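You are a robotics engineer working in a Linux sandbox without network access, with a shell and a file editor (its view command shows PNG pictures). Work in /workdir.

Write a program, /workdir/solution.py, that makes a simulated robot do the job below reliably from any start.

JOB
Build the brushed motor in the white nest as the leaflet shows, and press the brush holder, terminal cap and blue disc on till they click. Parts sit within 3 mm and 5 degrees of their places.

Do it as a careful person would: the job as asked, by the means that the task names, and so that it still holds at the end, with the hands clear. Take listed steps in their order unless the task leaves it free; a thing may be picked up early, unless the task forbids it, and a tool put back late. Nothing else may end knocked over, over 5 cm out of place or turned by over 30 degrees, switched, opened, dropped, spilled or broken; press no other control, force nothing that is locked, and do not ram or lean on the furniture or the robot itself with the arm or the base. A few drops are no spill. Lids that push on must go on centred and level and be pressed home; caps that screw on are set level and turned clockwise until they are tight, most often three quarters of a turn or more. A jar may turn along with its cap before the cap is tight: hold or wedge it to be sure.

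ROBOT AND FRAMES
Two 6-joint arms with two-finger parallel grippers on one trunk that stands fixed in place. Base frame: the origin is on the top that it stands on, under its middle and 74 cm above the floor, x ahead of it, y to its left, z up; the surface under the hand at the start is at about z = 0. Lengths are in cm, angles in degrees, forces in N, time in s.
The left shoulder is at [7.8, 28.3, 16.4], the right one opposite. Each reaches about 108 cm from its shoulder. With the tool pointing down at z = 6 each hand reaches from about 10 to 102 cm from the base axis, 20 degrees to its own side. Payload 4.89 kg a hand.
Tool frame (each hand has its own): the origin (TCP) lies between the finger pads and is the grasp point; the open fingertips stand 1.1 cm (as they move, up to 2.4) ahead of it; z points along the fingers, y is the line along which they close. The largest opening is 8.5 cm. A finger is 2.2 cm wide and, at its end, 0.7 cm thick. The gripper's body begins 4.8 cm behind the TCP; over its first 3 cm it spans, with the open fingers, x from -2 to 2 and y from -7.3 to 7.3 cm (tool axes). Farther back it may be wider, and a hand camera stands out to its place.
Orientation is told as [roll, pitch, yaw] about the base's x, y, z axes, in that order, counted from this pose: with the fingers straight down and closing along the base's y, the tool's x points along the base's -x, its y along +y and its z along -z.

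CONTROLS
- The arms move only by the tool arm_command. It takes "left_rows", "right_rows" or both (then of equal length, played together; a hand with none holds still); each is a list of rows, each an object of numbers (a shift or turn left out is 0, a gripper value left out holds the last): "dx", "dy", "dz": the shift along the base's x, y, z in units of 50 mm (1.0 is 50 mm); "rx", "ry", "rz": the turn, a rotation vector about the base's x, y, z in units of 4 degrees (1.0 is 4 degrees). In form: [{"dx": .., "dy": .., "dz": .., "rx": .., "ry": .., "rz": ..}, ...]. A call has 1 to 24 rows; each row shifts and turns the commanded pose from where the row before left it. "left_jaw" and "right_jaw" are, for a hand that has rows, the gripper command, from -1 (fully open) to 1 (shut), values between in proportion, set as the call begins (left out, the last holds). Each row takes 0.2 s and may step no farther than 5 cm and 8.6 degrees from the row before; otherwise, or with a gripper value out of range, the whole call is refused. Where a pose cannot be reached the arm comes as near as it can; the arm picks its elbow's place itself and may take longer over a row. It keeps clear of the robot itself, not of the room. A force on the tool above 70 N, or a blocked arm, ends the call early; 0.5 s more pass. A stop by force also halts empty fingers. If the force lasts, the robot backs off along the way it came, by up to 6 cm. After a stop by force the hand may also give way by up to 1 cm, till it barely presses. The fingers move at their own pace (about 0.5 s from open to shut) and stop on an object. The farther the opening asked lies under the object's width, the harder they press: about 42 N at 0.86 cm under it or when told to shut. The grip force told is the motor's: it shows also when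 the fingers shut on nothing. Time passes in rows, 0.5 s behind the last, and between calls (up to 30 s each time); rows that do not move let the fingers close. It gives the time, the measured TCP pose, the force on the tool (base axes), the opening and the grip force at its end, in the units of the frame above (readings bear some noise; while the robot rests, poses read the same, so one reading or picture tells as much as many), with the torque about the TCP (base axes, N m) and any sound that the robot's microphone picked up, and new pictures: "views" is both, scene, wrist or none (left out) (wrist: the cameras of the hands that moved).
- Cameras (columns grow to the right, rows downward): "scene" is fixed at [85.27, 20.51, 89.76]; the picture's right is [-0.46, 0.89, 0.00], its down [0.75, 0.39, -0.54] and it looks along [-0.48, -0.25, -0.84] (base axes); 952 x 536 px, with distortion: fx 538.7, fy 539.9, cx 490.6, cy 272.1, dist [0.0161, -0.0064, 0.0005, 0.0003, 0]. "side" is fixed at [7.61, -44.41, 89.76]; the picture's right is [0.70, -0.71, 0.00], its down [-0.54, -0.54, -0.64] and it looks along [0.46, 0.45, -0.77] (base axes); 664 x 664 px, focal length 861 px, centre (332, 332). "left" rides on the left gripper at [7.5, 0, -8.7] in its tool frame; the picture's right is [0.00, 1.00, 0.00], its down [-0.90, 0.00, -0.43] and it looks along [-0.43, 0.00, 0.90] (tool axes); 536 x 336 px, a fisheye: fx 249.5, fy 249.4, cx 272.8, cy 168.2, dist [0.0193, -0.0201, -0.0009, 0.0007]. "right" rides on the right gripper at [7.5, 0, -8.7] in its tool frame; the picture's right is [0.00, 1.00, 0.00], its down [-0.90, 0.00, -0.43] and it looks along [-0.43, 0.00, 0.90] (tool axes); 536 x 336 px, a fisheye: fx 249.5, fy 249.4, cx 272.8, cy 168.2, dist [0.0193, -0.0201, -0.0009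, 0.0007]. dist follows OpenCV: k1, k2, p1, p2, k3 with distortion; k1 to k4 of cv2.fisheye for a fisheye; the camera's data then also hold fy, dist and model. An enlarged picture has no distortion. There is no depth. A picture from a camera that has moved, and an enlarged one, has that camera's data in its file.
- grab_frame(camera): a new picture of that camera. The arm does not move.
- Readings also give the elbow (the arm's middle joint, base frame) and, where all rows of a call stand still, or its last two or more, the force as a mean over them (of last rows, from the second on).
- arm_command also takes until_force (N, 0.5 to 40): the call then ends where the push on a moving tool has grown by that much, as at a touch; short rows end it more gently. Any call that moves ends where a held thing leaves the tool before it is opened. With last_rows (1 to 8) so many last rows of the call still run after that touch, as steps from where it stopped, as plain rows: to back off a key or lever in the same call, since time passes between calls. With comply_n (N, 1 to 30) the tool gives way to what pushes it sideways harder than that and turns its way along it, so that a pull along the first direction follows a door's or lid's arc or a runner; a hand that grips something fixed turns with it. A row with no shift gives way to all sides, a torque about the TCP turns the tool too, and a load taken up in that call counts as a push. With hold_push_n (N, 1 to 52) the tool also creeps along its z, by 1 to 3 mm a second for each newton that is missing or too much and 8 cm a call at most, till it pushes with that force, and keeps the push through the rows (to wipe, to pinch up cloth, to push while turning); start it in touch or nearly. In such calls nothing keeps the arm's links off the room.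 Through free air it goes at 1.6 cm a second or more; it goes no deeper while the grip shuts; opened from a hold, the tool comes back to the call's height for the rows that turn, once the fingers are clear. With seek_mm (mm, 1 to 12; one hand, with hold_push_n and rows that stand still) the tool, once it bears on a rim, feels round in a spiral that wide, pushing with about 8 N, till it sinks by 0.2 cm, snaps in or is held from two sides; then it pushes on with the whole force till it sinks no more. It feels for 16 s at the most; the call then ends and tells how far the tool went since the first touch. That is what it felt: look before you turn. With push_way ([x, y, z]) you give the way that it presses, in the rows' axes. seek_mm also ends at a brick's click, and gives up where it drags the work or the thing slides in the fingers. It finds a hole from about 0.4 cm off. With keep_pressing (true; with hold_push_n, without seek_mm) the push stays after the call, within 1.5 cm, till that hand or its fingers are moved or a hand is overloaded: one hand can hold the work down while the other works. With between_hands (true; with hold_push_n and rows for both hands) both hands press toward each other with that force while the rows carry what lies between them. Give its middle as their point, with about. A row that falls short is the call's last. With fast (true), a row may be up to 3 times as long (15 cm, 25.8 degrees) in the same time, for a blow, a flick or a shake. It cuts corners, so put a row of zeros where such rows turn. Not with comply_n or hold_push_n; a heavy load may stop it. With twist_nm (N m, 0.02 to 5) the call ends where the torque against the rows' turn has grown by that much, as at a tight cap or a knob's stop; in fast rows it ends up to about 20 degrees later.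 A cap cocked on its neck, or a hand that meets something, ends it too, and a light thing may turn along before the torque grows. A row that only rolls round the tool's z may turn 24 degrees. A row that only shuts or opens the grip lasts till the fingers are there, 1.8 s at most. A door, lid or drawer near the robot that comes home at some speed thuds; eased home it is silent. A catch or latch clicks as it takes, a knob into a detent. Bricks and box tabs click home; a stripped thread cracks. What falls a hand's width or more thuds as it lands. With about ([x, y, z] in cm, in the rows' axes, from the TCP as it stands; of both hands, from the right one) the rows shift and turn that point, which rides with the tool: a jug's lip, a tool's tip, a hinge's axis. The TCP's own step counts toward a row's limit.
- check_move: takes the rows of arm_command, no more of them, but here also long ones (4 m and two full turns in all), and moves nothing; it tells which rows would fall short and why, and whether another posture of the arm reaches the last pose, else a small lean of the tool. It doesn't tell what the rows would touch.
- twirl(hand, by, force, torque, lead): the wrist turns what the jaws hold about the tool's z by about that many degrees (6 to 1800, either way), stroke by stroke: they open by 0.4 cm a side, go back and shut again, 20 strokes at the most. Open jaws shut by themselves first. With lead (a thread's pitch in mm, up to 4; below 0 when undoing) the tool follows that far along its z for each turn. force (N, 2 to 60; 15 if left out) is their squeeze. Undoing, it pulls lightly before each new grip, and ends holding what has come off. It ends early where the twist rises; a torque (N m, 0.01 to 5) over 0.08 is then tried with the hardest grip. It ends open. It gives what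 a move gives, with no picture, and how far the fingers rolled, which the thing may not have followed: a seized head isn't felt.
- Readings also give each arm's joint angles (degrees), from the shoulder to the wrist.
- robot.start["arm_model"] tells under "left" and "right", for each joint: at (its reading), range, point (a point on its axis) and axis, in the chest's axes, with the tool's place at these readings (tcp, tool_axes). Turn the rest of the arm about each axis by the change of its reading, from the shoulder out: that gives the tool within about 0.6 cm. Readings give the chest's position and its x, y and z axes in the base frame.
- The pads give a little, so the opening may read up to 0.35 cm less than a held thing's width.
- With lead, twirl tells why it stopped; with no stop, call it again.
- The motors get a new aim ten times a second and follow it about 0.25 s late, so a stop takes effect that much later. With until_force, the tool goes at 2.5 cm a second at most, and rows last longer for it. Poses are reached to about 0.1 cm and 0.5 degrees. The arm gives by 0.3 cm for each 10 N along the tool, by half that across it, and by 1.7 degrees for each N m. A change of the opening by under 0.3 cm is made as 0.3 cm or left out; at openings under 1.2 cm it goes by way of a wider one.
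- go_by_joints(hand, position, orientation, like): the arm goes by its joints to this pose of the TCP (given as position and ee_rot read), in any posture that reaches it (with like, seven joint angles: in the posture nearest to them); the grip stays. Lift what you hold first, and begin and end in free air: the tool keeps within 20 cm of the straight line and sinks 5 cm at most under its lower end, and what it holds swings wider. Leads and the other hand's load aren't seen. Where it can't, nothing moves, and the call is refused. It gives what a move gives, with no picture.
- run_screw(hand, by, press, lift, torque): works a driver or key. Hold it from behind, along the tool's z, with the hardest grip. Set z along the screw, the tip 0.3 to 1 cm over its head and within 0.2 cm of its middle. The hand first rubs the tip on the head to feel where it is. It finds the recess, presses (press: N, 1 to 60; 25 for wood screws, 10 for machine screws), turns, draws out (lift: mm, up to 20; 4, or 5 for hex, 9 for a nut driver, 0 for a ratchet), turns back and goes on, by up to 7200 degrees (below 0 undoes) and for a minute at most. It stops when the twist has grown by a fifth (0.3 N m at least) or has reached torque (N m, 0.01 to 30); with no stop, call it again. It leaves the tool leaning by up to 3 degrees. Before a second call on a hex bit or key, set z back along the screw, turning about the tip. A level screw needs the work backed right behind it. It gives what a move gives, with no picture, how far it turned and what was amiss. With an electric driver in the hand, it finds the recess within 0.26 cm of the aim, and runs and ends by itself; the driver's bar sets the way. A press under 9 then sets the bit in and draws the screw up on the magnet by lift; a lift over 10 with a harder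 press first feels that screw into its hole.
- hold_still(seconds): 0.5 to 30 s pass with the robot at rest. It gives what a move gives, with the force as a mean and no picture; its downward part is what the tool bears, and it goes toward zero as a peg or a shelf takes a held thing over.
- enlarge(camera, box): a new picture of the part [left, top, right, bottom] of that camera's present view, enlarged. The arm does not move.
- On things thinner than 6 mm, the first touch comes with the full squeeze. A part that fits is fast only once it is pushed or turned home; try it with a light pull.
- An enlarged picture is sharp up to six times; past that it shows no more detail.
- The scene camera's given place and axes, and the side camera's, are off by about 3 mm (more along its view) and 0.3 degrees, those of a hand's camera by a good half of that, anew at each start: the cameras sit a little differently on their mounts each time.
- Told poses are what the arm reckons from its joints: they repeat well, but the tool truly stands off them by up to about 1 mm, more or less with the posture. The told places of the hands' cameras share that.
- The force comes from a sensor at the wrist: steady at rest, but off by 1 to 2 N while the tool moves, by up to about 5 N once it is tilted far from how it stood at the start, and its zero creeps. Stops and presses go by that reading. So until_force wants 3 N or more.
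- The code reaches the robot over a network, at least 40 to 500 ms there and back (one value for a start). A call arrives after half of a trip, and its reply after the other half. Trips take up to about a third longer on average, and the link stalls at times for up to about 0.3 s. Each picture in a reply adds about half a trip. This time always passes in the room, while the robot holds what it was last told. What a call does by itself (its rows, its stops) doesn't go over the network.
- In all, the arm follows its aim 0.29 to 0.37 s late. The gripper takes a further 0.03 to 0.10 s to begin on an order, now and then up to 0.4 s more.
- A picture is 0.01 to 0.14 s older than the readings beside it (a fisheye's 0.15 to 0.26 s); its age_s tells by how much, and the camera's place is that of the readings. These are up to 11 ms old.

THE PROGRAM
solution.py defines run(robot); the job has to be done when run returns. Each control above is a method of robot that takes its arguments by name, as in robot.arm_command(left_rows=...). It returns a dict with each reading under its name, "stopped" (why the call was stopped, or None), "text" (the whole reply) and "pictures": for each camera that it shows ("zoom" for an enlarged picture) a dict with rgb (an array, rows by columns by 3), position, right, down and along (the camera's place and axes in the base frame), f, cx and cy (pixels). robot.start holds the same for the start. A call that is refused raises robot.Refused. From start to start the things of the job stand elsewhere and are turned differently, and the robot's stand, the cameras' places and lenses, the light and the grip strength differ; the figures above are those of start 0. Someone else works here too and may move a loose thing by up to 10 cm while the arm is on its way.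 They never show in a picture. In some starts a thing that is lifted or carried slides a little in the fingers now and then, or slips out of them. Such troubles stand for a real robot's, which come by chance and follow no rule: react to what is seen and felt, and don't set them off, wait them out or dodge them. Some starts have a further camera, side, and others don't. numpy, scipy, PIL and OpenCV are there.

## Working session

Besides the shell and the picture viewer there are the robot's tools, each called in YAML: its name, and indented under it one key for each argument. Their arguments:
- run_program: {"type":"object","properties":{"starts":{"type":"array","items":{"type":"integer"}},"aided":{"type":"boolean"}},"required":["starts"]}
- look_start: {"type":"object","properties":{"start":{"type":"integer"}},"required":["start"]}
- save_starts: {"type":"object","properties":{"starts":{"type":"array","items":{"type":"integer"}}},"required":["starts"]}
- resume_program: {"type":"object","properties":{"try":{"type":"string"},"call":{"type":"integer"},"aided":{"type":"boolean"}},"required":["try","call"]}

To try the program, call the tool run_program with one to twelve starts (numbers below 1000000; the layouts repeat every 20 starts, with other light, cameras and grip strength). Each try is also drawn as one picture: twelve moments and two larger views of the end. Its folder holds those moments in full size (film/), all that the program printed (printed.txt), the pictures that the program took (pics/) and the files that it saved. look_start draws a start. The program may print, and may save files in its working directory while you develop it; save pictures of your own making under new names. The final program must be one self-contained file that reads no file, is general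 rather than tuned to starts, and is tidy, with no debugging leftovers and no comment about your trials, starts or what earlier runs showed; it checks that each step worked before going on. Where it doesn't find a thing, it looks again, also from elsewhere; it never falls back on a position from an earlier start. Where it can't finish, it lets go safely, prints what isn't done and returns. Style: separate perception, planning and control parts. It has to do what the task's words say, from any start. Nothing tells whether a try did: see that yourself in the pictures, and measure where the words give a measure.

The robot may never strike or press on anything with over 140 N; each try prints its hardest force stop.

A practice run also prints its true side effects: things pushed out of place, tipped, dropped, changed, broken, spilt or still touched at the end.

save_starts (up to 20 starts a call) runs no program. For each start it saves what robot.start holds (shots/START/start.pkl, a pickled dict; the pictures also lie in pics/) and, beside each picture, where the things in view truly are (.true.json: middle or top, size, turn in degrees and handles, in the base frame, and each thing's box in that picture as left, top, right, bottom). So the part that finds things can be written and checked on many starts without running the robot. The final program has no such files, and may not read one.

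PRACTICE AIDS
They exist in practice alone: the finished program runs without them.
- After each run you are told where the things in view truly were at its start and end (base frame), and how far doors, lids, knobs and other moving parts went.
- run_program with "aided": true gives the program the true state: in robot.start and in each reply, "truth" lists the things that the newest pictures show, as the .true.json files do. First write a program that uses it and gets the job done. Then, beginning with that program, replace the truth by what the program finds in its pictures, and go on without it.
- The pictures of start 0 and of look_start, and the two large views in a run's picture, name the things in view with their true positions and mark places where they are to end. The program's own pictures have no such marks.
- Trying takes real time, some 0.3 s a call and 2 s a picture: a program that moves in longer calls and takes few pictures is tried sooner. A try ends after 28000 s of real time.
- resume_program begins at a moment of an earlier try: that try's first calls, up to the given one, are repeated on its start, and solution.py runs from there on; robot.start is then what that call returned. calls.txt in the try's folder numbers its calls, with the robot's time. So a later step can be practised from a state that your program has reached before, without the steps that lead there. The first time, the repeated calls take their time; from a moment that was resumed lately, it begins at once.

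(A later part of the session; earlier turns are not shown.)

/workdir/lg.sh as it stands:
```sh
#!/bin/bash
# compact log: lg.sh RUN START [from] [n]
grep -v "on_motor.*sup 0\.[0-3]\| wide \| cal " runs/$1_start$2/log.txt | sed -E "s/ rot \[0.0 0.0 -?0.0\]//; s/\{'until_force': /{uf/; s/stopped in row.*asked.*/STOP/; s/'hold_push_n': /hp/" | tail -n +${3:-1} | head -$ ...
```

```bash
cd /workdir; for s in 3 9; do ./lg.sh 026 $s | sed -n '/DROP/,$p' | head -16 | cut -c1-130; echo; done; ./lg.sh 026 6 | sed -n '/DROP can/,$p' | grep "DROP\|>>\|grasp\|STOP\|fallen\|turn\|found" | grep -v "standing\|held" | cut -c1-125
```

```text
DROP can {'centre': [26.9, 9.5, 2.1], 'yaw': 143.0, 'tilt': 90}
>> The can needs another attempt: dropped.
#9 standing can [26.29 19.79 0.00] d [0.35 -0.72 0.00] sup 0.00 like 0.00
  found 0.89@[27 10]t90 0.84@[27 10]t93 0.71@[27 10]t92 0.56@[26 11]t91 0.55@[27 9]t88 0.47@[48 -11]t0 0.27@[40 10]t0 0.26@[28 9]t
#20 fallen can [26.9 9.6 2.1] t90 y53 -> [26.9 9.7 2.0] t90 y53 sup 0.66
#21 fallen can [26.9 9.7 2.0] t90 y53 -> [27.0 9.6 2.0] t90 y53 sup 0.68
   t184 r [27.01 9.61 3.20] yaw -37 o 7.48 F [-0.3 0.1 0.1] {uf5} 
   t186 r [27.01 9.61 3.25] yaw -37 o 5.92 F [-0.3 0.4 2.5]  
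  grasp can tilt 90 lean 0 need -64 right False
   t188 r [27.00 9.57 17.97] yaw -37 o 0.0 F [-0.1 0.3 -1.2]  stopped in row 6 (right hand): the held thing left the tool; the com
>> The can needs another attempt: stopped in row 6 (right hand): the held thing left the tool; the commanded pose is now the measu
#24 fallen can [27.0 9.6 2.0] t90 y53 -> None sup 0.07
#26 standing can [30.87 14.89 0.00] d [-0.03 0.03 0.00] sup 0.52 like 0.99
#27 standing can [30.81 14.82 0.00] d [-0.06 -0.06 0.00] sup 0.03 like 0.00
>> The can needs another attempt: it was not as it had been seen.
#29 standing can [30.11 8.95 0.00] d [-0.01 -0.04 0.00] sup 0.51 like 0.99

DROP can {'centre': [28.5, 9.7, 2.1], 'yaw': 143.0, 'tilt': 90}
>> The can needs another attempt: dropped.
#9 standing can [27.98 7.58 0.00] d [1.04 0.44 0.00] sup 0.11 like 0.71
  found 0.90@[28 10]t90 0.87@[29 10]t89 0.73@[28 10]t94 0.65@[29 9]t89 0.60@[28 10]t88 0.46@[49 8]t0 0.29@[29 9]t0 0.26@[29 12]t0
#20 fallen can [28.4 9.8 2.1] t90 y-126 -> [28.5 9.8 2.0] t90 y-126 sup 0.75
#21 fallen can [28.5 9.8 2.0] t90 y-126 -> [28.5 9.8 2.0] t90 y-127 sup 0.61
   t168 r [28.57 9.74 3.06] yaw -36 o 7.51 F [-0.3 0.0 -0.3] {uf5} 
   t170 r [28.56 9.73 3.04] yaw -36 o 5.92 F [-0.2 -0.7 -0.2]  
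  grasp can tilt 90 lean 0 need 97 right False
   t179 r [28.95 15.04 3.10] yaw 6 o 5.92 F [0.0 0.5 1.3] {uf4} 
  found 0.71@[30 15]t91 0.68@[29 15]t89 0.66@[29 15]t89 0.62@[29 15]t90 0.60@[30 15]t90 0.60@[29 15]t87 0.46@[49 8]t0 0.27@[30 17]
#32 fallen can [30.0 15.2 2.1] t91 y96 -> [29.6 15.2 2.0] t90 y96 sup 0.68
#33 fallen can [29.6 15.2 2.0] t90 y96 -> [29.5 15.2 2.1] t90 y-84 sup 0.72
>> The can needs another attempt: it was not as it had been seen.
#35 fallen can [29.5 15.2 2.1] t90 y-84 -> [29.9 15.2 2.1] t90 y93 sup 0.30
#36 fallen can [29.9 15.2 2.1] t90 y93 -> [29.6 15.2 2.1] t90 y-84 sup 0.76

DROP can {'centre': [14.8, 13.0, 2.1], 'yaw': 157.0, 'tilt': 90}
>> The can needs another attempt: dropped.
  found 0.71@[15 13]t90 0.65@[15 13]t91 0.62@[15 13]t89 0.37@[22 -23]t0 0.31@[22 -19]t0 0.27@[17 12]t0 0.27@[15 12]t0 0.27@[1
#21 fallen can [14.8 13.0 2.1] t90 y-113 -> [14.7 13.1 2.0] t90 y-114 sup 0.43
#22 fallen can [14.7 13.1 2.0] t90 y-114 -> None sup 0.24
>> The can needs another attempt: it was not as it had been seen.
#24 fallen can [14.7 13.1 2.0] t90 y-114 -> [14.7 13.1 2.0] t90 y-115 sup 0.34
#25 fallen can [14.7 13.1 2.0] t90 y-115 -> None sup 0.24
>> The can needs another attempt: it was not as it had been seen.
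#27 fallen can [14.7 13.1 2.0] t90 y-115 -> [14.8 13.1 2.1] t90 y-113 sup 0.60
#28 fallen can [14.8 13.1 2.1] t90 y-113 -> [14.8 13.0 1.9] t90 y-115 sup 0.42
  grasp can tilt 90 lean 0 need -90 right False
  found 0.68@[15 9]t92 0.63@[15 9]t89 0.56@[15 9]t90 0.49@[21 -22]t0 0.25@[17 7]t0 0.24@[17 9]t0 0.21@[18 22]t0 0.21@[3 -15]t
#39 fallen can [14.9 9.0 2.1] t92 y78 -> [14.9 9.0 2.0] t90 y78 sup 0.73
#40 fallen can [14.9 9.0 2.0] t90 y78 -> [14.8 9.0 2.0] t90 y77 sup 0.44
  grasp can tilt 90 lean -15 need 75 right True
  grasp can tilt 0 lean 0 need 0 right True
   t416 l [26.97 4.98 9.00] yaw -30 o 4.19 F [0.1 -0.6 1.4] {uf8} STOP
  grasp flux sleeve tilt 0 lean -0 need -0 right True
DROP flux sleeve None
>> The flux sleeve needs another attempt: dropped.
  grasp flux sleeve tilt 0 lean -15 need -15 right True
  grasp flux sleeve tilt 0 lean -0 need 0 right True
   t564 r [27.05 4.87 11.97] yaw 60 o 4.61 F [-0.1 1.1 1.0] {uf8} STOP
  grasp magnet ring tilt 0 lean -0 need -0 right True
DROP magnet ring None
>> The magnet ring needs another attempt: dropped.
  found 0.79@[13 9]t92 0.74@[13 9]t89 0.62@[13 8]t90 0.36@[13 9]t0 0.29@[12 9]t0 0.25@[13 8]t0 0.24@[13 9]t0 0.23@[12 9]t0
#74 fallen magnet ring [12.6 8.6 1.9] t92 y67 -> [12.5 8.7 1.9] t90 y65 sup 0.85
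#75 fallen magnet ring [12.5 8.7 1.9] t90 y65 -> [12.5 8.7 1.9] t90 y65 sup 0.86
  grasp magnet ring tilt 90 lean 15 need -75 right False
  found 0.87@[10 18]t87 0.83@[11 18]t91 0.82@[10 18]t89 0.38@[11 17]t0 0.31@[11 17]t0 0.28@[12 19]t0 0.23@[10 17]t0 0.21@[2 3
#86 fallen magnet ring [10.3 17.5 1.9] t87 y-157 -> [10.3 17.6 1.9] t90 y-158 sup 0.80
#87 fallen magnet ring [10.3 17.6 1.9] t90 y-158 -> [10.4 17.6 1.9] t90 y-158 sup 0.91
  grasp magnet ring tilt 90 lean -15 need 75 right True
   t789 r [15.02 24.88 3.05] yaw 21 o 3.76 F [0.5 0.0 2.6] {uf4} STOP
  grasp magnet ring tilt 0 lean -0 need -0 right True
  grasp rotor tilt 0 lean -0 need -0 right True
DROP rotor None
>> The rotor needs another attempt: dropped.
  found 0.48@[26 -4]t91 0.48@[26 -4]t89 0.44@[26 -3]t90 0.44@[26 -4]t90 0.39@[26 -4]t89 0.07@[32 -9]t0 0.01@[23 1]t0
>> The rotor needs another attempt: it was not found where a hand can get at it.
  found 0.47@[26 -4]t89 0.38@[26 -4]t92 0.15@[26 -4]t89 0.13@[26 -4]t91 0.12@[26 -3]t90 0.02@[26 -4]t91 0.02@[26 -4]t89 0.02@
#125 fallen rotor [26.4 -3.8 1.4] t89 y1 -> [26.4 -3.5 1.4] t90 y-2 sup 0.49
#126 fallen rotor [26.4 -3.5 1.4] t90 y-2 -> [26.4 -3.5 1.4] t90 y-2 sup 0.64
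  grasp rotor tilt 90 lean -30 need -120 right False
  found 0.56@[28 25]t89 0.52@[28 25]t90 0.51@[27 25]t91 0.14@[23 24]t91
#137 fallen rotor [27.5 24.8 1.4] t89 y12 -> [27.4 24.9 1.4] t90 y12 sup 0.60
#138 fallen rotor [27.4 24.9 1.4] t90 y12 -> [27.4 24.9 1.4] t90 y12 sup 0.82
  grasp rotor tilt 90 lean -30 need 60 right True
  grasp brush holder tilt 0 lean 15 need 15 right True
  grasp brush holder tilt 0 lean 0 need 0 right True
   t1195 r [26.95 4.90 11.77] yaw 90 o 4.19 F [1.7 0.7 1.8] {uf8} STOP
#150 on_motor brush holder [27.01 4.86 8.81] d [-0.01 -0.02 0.01] sup 0.89  turn 82.8
  grasp brush holder tilt 0 lean 0 need -0 right True
#154 on_motor brush holder [26.99 4.84 8.80] d [-0.03 -0.04 0.00] sup 0.88  turn 89.5
  grasp terminal cap tilt 0 lean -15 need -15 right True
  grasp terminal cap tilt 0 lean -0 need -0 right True
   t1297 r [26.98 4.85 12.87] yaw -270 o 4.19 F [0.2 -0.6 2.0] {uf8} STOP
#164 on_motor terminal cap [26.99 4.87 10.10] d [-0.03 -0.00 0.00] sup 0.92  turn -84.7
  grasp blue disc tilt 0 lean 30 need 30 right True
  grasp blue disc tilt 0 lean 0 need 0 right True
   t1362 r [26.97 4.94 15.58] yaw 45 o 1.15 F [0.9 -0.3 0.1] {uf8} STOP
#173 on_motor blue disc [26.99 4.80 11.93] d [-0.02 -0.08 0.03] sup 0.77  turn 1.2
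#174 on_motor terminal cap [27.04 4.81 10.02] d [0.02 -0.07 -0.08] sup 0.95  turn -84.5
#175 on_motor terminal cap [27.03 4.83 10.05] d [0.01 -0.05 -0.05] sup 0.95  turn -87.1
>> The motor is built.
```

View /workdir/runs/026_start6/film.png

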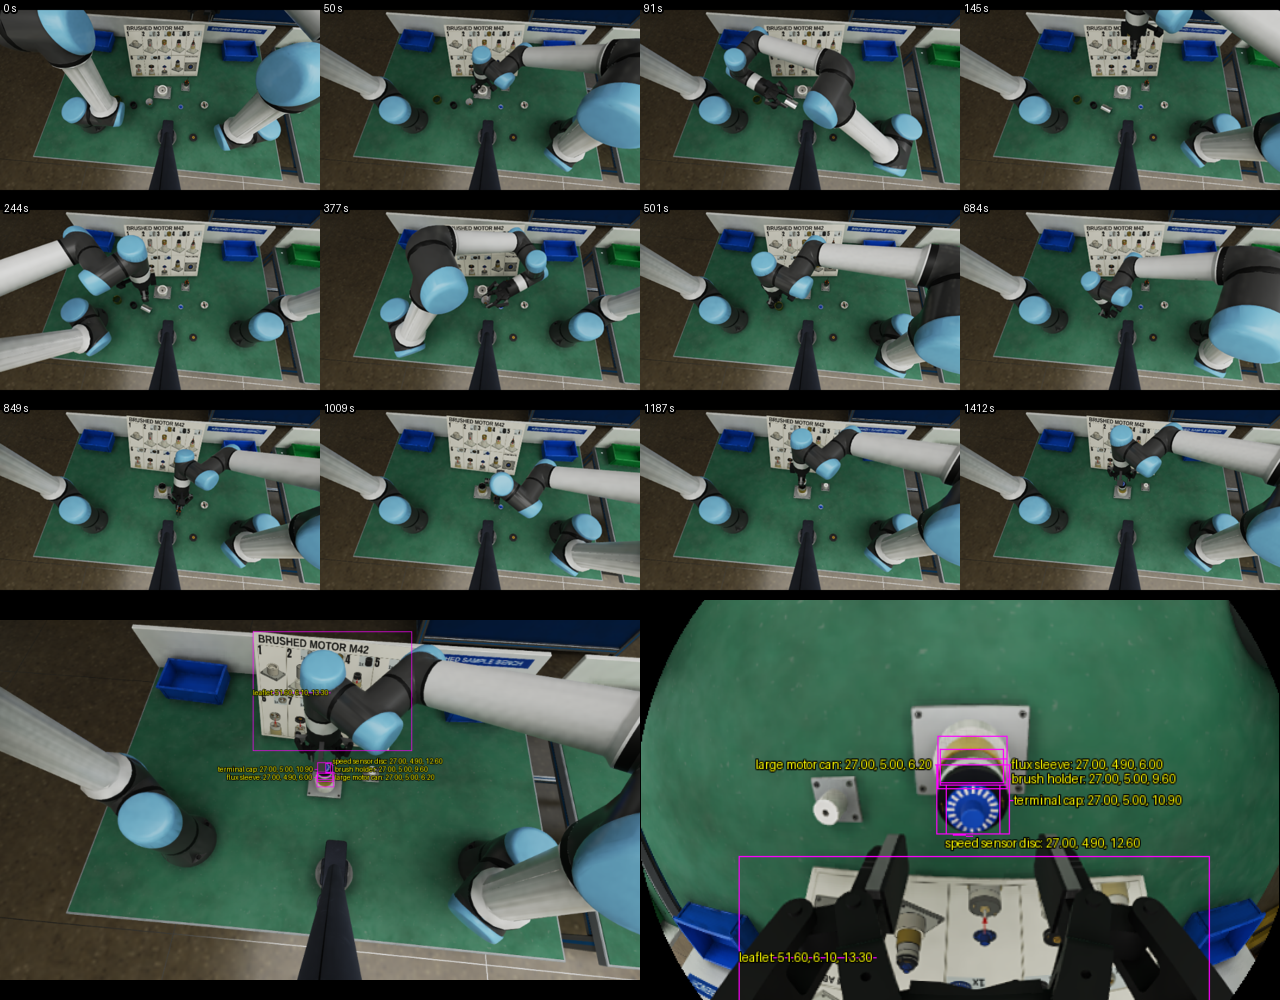

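```bash
cd /workdir && ls && wc -l src/* && cat build.sh && cat src/p1_model.py
```

```text
build.sh
dev_awk.py
dev_log.py
dev_survey.py
dev_tip.py
dev_x.py
dev_y.py
dv.py
e1.py
e2.py
e3.py
e4.py
e5.py
e6.py
e7.py
e8.py
ed.py
fallen.pkl
geo.py
geo2.py
geo3.py
good_017.py
lg.sh
lib0.py
mont.py
pics
runs
shots
show.py
solution.py
src
src_024
start0
summ.py
t.py
t10.py
t11.py
t12.py
t13.py
t14.py
t15.py
t2.py
t3.py
t4.py
t5.py
t6.py
t7.py
t8.py
t9.py
vis0.py
  301 src/p1_model.py
  532 src/p2_perception.py
  275 src/p3_planning.py
  170 src/p4_control.py
  396 src/p5_job.py
 1674 total
#!/bin/bash
cd /workdir; python3 - "$@" <<'P'
import sys,glob
s='\n\n'.join(open(f).read().rstrip('\n')+'\n' for f in sorted(glob.glob('src/p*.py'))+sys.argv[1:])
open('solution.py','w').write(s)
compile(s,'solution.py','exec')
P
"""Builds the brushed motor M42 in its nest, in the order of the leaflet.

Lengths are in cm, angles in degrees and forces in N; places are in the base frame.
The file has five parts: model, perception, planning, control and the job itself.
"""
import math
from dataclasses import dataclass, field
from functools import cached_property
from itertools import product

import cv2
import numpy as np
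from scipy import ndimage
from scipy.optimize import least_squares
from scipy.spatial.transform import Rotation

# ======================================================================================
# Model: frames, the robot's measures and the parts' measures
# ======================================================================================

UP = np.array([0.0, 0.0, 1.0])
FINGERS_DOWN = np.diag([-1.0, 1.0, -1.0])
SIDES = {"left": 1, "right": -1}
FULL_OPENING = 8.5
WRIST_BACK = 24.2  # how far the wrist lies behind the TCP
WRIST_OFFSET = 13.3  # how far the wrist stands beside the plane in which an arm folds


def turn(vector):
    """The rotation matrix of a rotation vector in degrees."""
    return Rotation.from_rotvec(np.radians(vector)).as_matrix()


def turn_between(start, end):
    """The rotation vector that takes one set of axes to another."""
    return np.degrees(Rotation.from_matrix(end @ start.T).as_rotvec())


def unit(vector):
    return vector / np.linalg.norm(vector, axis=-1, keepdims=True)


def apart(a, b):
    """The level distance between two poses."""
    return np.linalg.norm((a.p - b.p)[:2])


def wrap(angle, period=360.0):
    return (angle + period / 2) % period - period / 2


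def heading(angle):
    return np.array([math.cos(math.radians(angle)), math.sin(math.radians(angle)), 0.0])


def bearing(vector):
    return math.degrees(math.atan2(vector[1], vector[0]))


def tool_axes(yaw, pitch=0.0):
    """The tool pointing down, leaning by pitch about its closing line and turned by yaw."""
    return turn([0, 0, yaw]) @ turn([0, pitch, 0]) @ FINGERS_DOWN


def pitch_for(direction):
    """The pitch at which a direction in the tool's frame points most nearly up: -150 to 210."""
    return wrap(math.degrees(math.atan2(direction[0], -direction[2])) - 30) + 30


def tip_reach(opening):
    """How far the fingertips stand ahead of the TCP; they swing on 5.7 cm links."""
    return math.sqrt(5.715 ** 2 - (opening / 2 - 0.5) ** 2) - 3.26


@dataclass
class Pose:
    """A place and three axes (the matrix's columns)."""
    p: np.ndarray
    R: np.ndarray = field(default_factory=lambda: np.eye(3))

    def __post_init__(self):
        self.p = np.array(self.p, float)

    def __matmul__(self, other):
        return Pose(self.p + self.R @ other.p, self.R @ other.R)

    def inverse(self):
        return Pose(-self.R.T @ self.p, self.R.T)

    def to_outer(self, points):
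        return np.asarray(points) @ self.R.T + self.p

    def to_inner(self, points):
        return (np.asarray(points) - self.p) @ self.R

    def shifted(self, shift):
        return Pose(self.p + shift, self.R)

    def at_height(self, z):
        return Pose([self.p[0], self.p[1], z], self.R)

    def toward(self, other, share):
        return Pose(self.p + share * (other.p - self.p),
                    turn(share * turn_between(self.R, other.R)) @ self.R)

    def turned(self, vector, about=None):
        about = self.p if about is None else about
        return Pose(about + turn(vector) @ (self.p - about), turn(vector) @ self.R)

    @property
    def yaw(self):
        """The turn about the vertical, read from the y axis."""
        return bearing(self.R[:, 1]) - 90

    @property
    def tilt(self):
        """The angle between the z axis and the vertical."""
        return math.degrees(math.acos(np.clip(self.R[2, 2], -1, 1)))

    @property
    def upright(self):
        return self.tilt < 5


def finger_boxes(opening):
    """Boxes around both fingers in the tool's frame, as pairs of opposite corners."""
    gap, tip = opening / 2, tip_reach(opening)
    boxes = np.array([[[-1.1, gap, tip - 3.8], [1.1, gap + 0.75, tip]],
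                      [[-1.1, gap + 0.7, tip - 3.8], [1.1, gap + 1.5, tip - 1.0]],
                      [[-1.5, gap + 0.7, tip - 3.8], [1.5, gap + 2.4, tip - 2.6]],
                      [[-2.0, gap + 0.1, -7.8], [2.0, gap + 3.1, tip - 3.8]]])
    return np.concatenate([boxes, np.sort(boxes * [1, -1, 1], axis=1)])


HAND_BOXES = np.array([[[-1.5, -5.6, -4.8], [1.5, 5.6, -3.6]],  # the fingers' outer links
                       [[-2.0, -7.0, -9.4], [2.0, 7.0, -4.8]],  # their knuckles
                       [[-4.0, -5.0, -22.0], [4.0, 5.0, -7.8]],  # the gripper's body
                       [[4.0, -2.5, -13.0], [10.0, 2.5, -7.2]],  # the camera
                       [[-6.0, -7.0, -30.0], [6.0, 7.0, -22.0]]])  # the wrist


@dataclass(frozen=True, eq=False)
class Part:
    """A round thing; heights count from its foot."""
    name: str
    tubes: tuple  # its solid: inner radius, outer radius, bottom, top
    rings: tuple = ()  # its sharp edges: radius, height
    plate: tuple = None  # half length, half width and height of a plate under it
    colours: tuple = ()  # seen from above: colour, inner radius, outer radius, height, least share
    marks: tuple = None  # what tells its turn: colour, two radii, height, first angle, number
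    rest: float = 0.0  # height of its foot where it waits on the bench
    seat: float = 0.0  # height of its foot in the finished motor
    entry: float = 0.0  # height of its foot when it meets the motor
    caught: float = 0.0  # once it is less than this over its seat, it has found its way in
    clicks: bool = False
    grip: tuple = None  # its width where it is taken, and the height at which the fingertips end
    press: tuple = None  # the opening and the height at which the fingertips bear on its top
    falls: tuple = ()  # the tilts at which it comes to rest after a fall
    fallen_colours: tuple = ()  # as colours, about its middle
    face: tuple = None  # a ring of colour that tells its top from its foot
    fallen_grip: tuple = None  # its width where it is taken then, and the height of that place

    @property
    def height(self):
        return max(tube[3] for tube in self.tubes)

    @property
    def radius(self):
        return max(tube[1] for tube in self.tubes)

    @cached_property
    def hull(self):
        """Points on the outer rims of its solid."""
        return np.array([outer * heading(angle) + height * UP for _, outer, bottom, top in self.tubes
                         for height in (bottom, top) for angle in range(0, 360, 30)])

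    @cached_property
    def edges(self):
        """Points along the sharp edges, and the edges' directions there."""
        points, directions = [], []
        for radius, height in self.rings:
            angles = np.linspace(0, 2 * np.pi, 30 + int(25 * radius), endpoint=False)
            outward = np.stack([np.cos(angles), np.sin(angles), 0 * angles], axis=1)
            points.append(radius * outward + height * UP)
            directions.append(np.cross(UP, outward))
        for chamfer in ([0.14, 0.14, 0], [0, 0, 0.14]) if self.plate else ():
            for outward in map(heading, (0, 90, 180, 270)):
                along = np.cross(UP, outward)
                side = outward + np.linspace(-0.9, 0.9, 20)[:, None] * along + UP
                points.append(side * np.subtract(self.plate, chamfer))
                directions.append(np.tile(along, (20, 1)))
        return np.concatenate(points), np.concatenate(directions)

    def flanks(self, eye):
        """Points along the lines where its round sides end for the eye, and their directions."""
        points = []
        for _, outer, bottom, top in self.tubes:
            spread = math.degrees(math.acos(min(outer / np.hypot(*eye[:2]), 1)))
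            points += [outer * heading(bearing(eye) + side * spread) + height * UP
                       for side in (-1, 1) for height in np.arange(bottom + 0.1, top, 0.14)]
        return np.array(points), np.tile(UP, (len(points), 1))

    def distance(self, points):
        """How far points are from the part, its hollows filled; below zero inside."""
        radius, height = np.hypot(points[..., 0], points[..., 1]), points[..., 2]
        gaps = [np.max([radius - outer, height - top, bottom - 0.5 - height], axis=0)
                for _, outer, bottom, top in self.tubes]
        if self.plate:
            gaps.append((abs(points) - self.plate).max(axis=-1))
        return np.min(gaps, axis=0)

    def contains(self, points):
        radius, height = np.hypot(points[..., 0], points[..., 1]), points[..., 2]
        return np.any([(radius >= inner) & (radius < outer) & (height > bottom) & (height < top)
                       for inner, outer, bottom, top in self.tubes], axis=0)

    def misturn(self, pose, seat):
        """By how much it has to be turned to lie as in its seat."""
        return wrap(seat.yaw - pose.yaw, 360 / self.marks[-1]) if self.marks else 0.0

    def width(self, pose, closing):
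        """How wide it is where fingers that close along that line take it."""
        if abs(pose.R[:, 2] @ closing) > 0.8:
            return self.height
        return (self.grip if pose.upright else self.fallen_grip)[0]

    def middle(self, pose):
        """The point about which it is searched for and taken when it has fallen."""
        return pose.to_outer(self.fallen_grip[1] * UP)

    def tipped(self, place, yaw, tilt):
        """Its pose on the bench, tipped by tilt toward yaw, with its middle over the place."""
        pose = Pose(place, turn(yaw * UP) @ turn([0, tilt, 0])) @ Pose(-self.fallen_grip[1] * UP)
        return pose.shifted(-pose.to_outer(self.hull)[:, 2].min() * UP)


NEST = Part(
    "nest", tubes=((0, 3.0, 0, 3.2), (2.15, 3.0, 3.2, 4.32)),
    rings=((3.0, 4.4), (2.21, 4.4), (2.13, 4.32), (0.6, 3.2)), plate=(5.2, 4.2, 1.0),
    colours=(("white", 2.3, 2.9, 4.4, 0.95), ("grey", 3.1, 3.9, 1.0, 0.85),
             ("dark", 0, 0.45, 3.2, 0.5), ("green", 6.7, 7.5, 1.0, 0.4)))
MAST = Part("mast", tubes=((0, 5.0, 0, 5.0), (0, 1.5, 0, 30.0)), plate=(6.2, 2.6, 11.0))
STAND = Part("rotor stand", tubes=((0, 1.4, 0, 3.1), (0, 3.5, 0, 0.5)))
CAN = Part(
    "can", tubes=((1.95, 2.1, 0, 6.0), (0, 2.1, 0, 0.3)),
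    rings=((2.1, 6.0), (2.0, 6.0), (1.955, 5.94), (2.1, 0.06)),
    colours=(("metal", 0, 1.8, 6.0, 0.9), ("grey", 1.9, 2.1, 6.0, 0.6),
             ("green", 2.3, 2.6, 6.0, 0.8)),
    seat=3.2, entry=4.4, caught=0.7, grip=(4.2, 3.6), press=(3.2, 6.0),
    falls=(15, 90, 180), fallen_grip=(4.2, 3.0), face=("metal", 0, 1.8, 6.0, 0.6),
    fallen_colours=(("grey", 0, 2.0, 2.5, 0.9), ("green", 3.8, 4.6, 2.5, 0.5)))
SLEEVE = Part(
    "flux sleeve", tubes=((2.13, 2.35, 0, 3.2),),
    rings=((2.35, 3.2), (2.19, 3.2), (2.13, 3.1), (2.35, 0)),
    colours=(("yellow", 2.15, 2.35, 3.2, 0.6), ("dark", 0, 1.9, 3.2, 0.5)),
    seat=4.4, entry=9.2, caught=4.0, grip=(4.7, 0.7), press=(4.45, 3.2),
    falls=(15, 90), fallen_grip=(4.7, 1.6),
    fallen_colours=(("yellow", 0, 2.4, 2.5, 0.3), ("green", 3.2, 4.0, 2.5, 0.5)))
MAGNET = Part(
    "magnet ring", tubes=((1.47, 1.91, 0, 3.5), (1.57, 1.81, 3.5, 3.6)),
    rings=((1.91, 3.5), (1.81, 3.6), (1.57, 3.6), (1.47, 3.5), (1.91, 0.1), (1.47, 0.1)),
    colours=(("black", 1.5, 1.85, 3.6, 0.8), ("dark", 0, 1.3, 3.6, 0.9),
             ("green", 2.1, 2.5, 3.6, 0.4)),
    seat=4.2, entry=9.2, caught=4.2, grip=(3.82, 2.5), press=(1.5, 3.6),
    falls=(15, 90), fallen_grip=(3.82, 1.8),
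    fallen_colours=(("black", 0, 1.9, 2.0, 0.9), ("green", 2.9, 3.6, 2.0, 0.5)))
ROTOR = Part(
    "rotor", tubes=((0, 0.25, 0, 11.4), (0, 1.4, 3.25, 5.9), (0, 0.58, 5.9, 8.4)),
    rings=((0.59, 8.38), (0.5, 8.52), (0.18, 11.42), (0.25, 11.33), (1.4, 5.9), (1.4, 3.23)),
    colours=(("copper", 0.5, 1.1, 6.2, 0.45), ("copper", 0.3, 0.55, 8.5, 0.6),
             ("grey", 1.6, 2.3, -0.1, 0.55)),
    rest=0.6, seat=1.5, entry=9.2, caught=1.6, grip=(1.2, 7.9), press=(0, 11.4),
    falls=(90,), fallen_grip=(1.2, 7.9), fallen_colours=(("copper", 0, 0.8, 1.5, 0.7),))
BRUSH_HOLDER = Part(
    "brush holder", tubes=((1.8, 2.1, 0.4, 1.5), (0.73, 1.93, 0, 0.65)),
    rings=((2.1, 1.5), (1.8, 1.43), (0.72, 0.65), (2.1, 0.4)),
    colours=(("white", 1.8, 2.05, 1.5, 0.9), ("yellow", 0.7, 1.6, 1.3, 0.08),
             ("green", 2.4, 2.8, 1.5, 0.5)),
    marks=("orange", 1.0, 1.6, 1.0, 90, 2),
    seat=8.8, entry=12.9, caught=0.28, clicks=True, grip=(4.2, 0.55), press=(3.0, 1.5),
    falls=(18, 90, 162, 180), fallen_grip=(4.2, 0.9), face=("brass", 0.7, 1.6, 1.3, 0.03),
    fallen_colours=(("white", 0, 2.0, 1.5, 0.6), ("green", 2.5, 3.2, 1.5, 0.6)))
CAP = Part(
    "terminal cap", tubes=((0.265, 2.1, 0.2, 0.97), (0.265, 0.7, 0, 1.3), (0.265, 1.78, 0, 0.2)),
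    rings=((2.1, 0.95), (0.7, 1.3), (0.265, 1.3), (2.1, 0.2)),
    colours=(("black", 0.9, 1.9, 1.0, 0.85), ("yellow", 0.3, 0.65, 1.3, 0.7),
             ("green", 2.4, 2.8, 1.0, 0.5)),
    marks=("yellow", 1.3, 2.1, 1.4, 0, 2),
    seat=10.1, entry=12.9, caught=0.28, clicks=True, grip=(4.2, 0.38), press=(1.8, 0.97),
    falls=(18, 90, 164, 180), fallen_grip=(4.2, 0.6), face=("brass", 0.3, 0.65, 1.3, 0.3),
    fallen_colours=(("black", 0, 2.0, 1.2, 0.5), ("green", 2.5, 3.2, 1.2, 0.6)))
DISC = Part(
    "blue disc", tubes=((0, 1.45, 0, 0.21), (0, 0.6, 0, 1.25)),
    rings=((1.45, 0.21), (1.45, 0), (0.96, 0.21), (0.6, 1.24), (0.54, 1.3), (0.6, 0.21)),
    colours=(("blue", 0, 0.9, 0.5, 0.9), ("white", 1.0, 1.35, 0.22, 0.15),
             ("green", 1.8, 2.2, 0.22, 0.5)),
    marks=("white", 1.05, 1.3, 0.22, 0, 20),
    seat=11.9, entry=12.9, caught=0.6, clicks=True, grip=(1.2, 0.4), press=(0, 1.3),
    falls=(25, 128, 180), fallen_grip=(2.9, 0.1),
    fallen_colours=(("blue", 0, 1.4, 1.2, 0.7), ("green", 1.9, 2.5, 1.2, 0.5)))
LEAFLET_ORDER = (CAN, SLEEVE, MAGNET, ROTOR, BRUSH_HOLDER, CAP, DISC)
```

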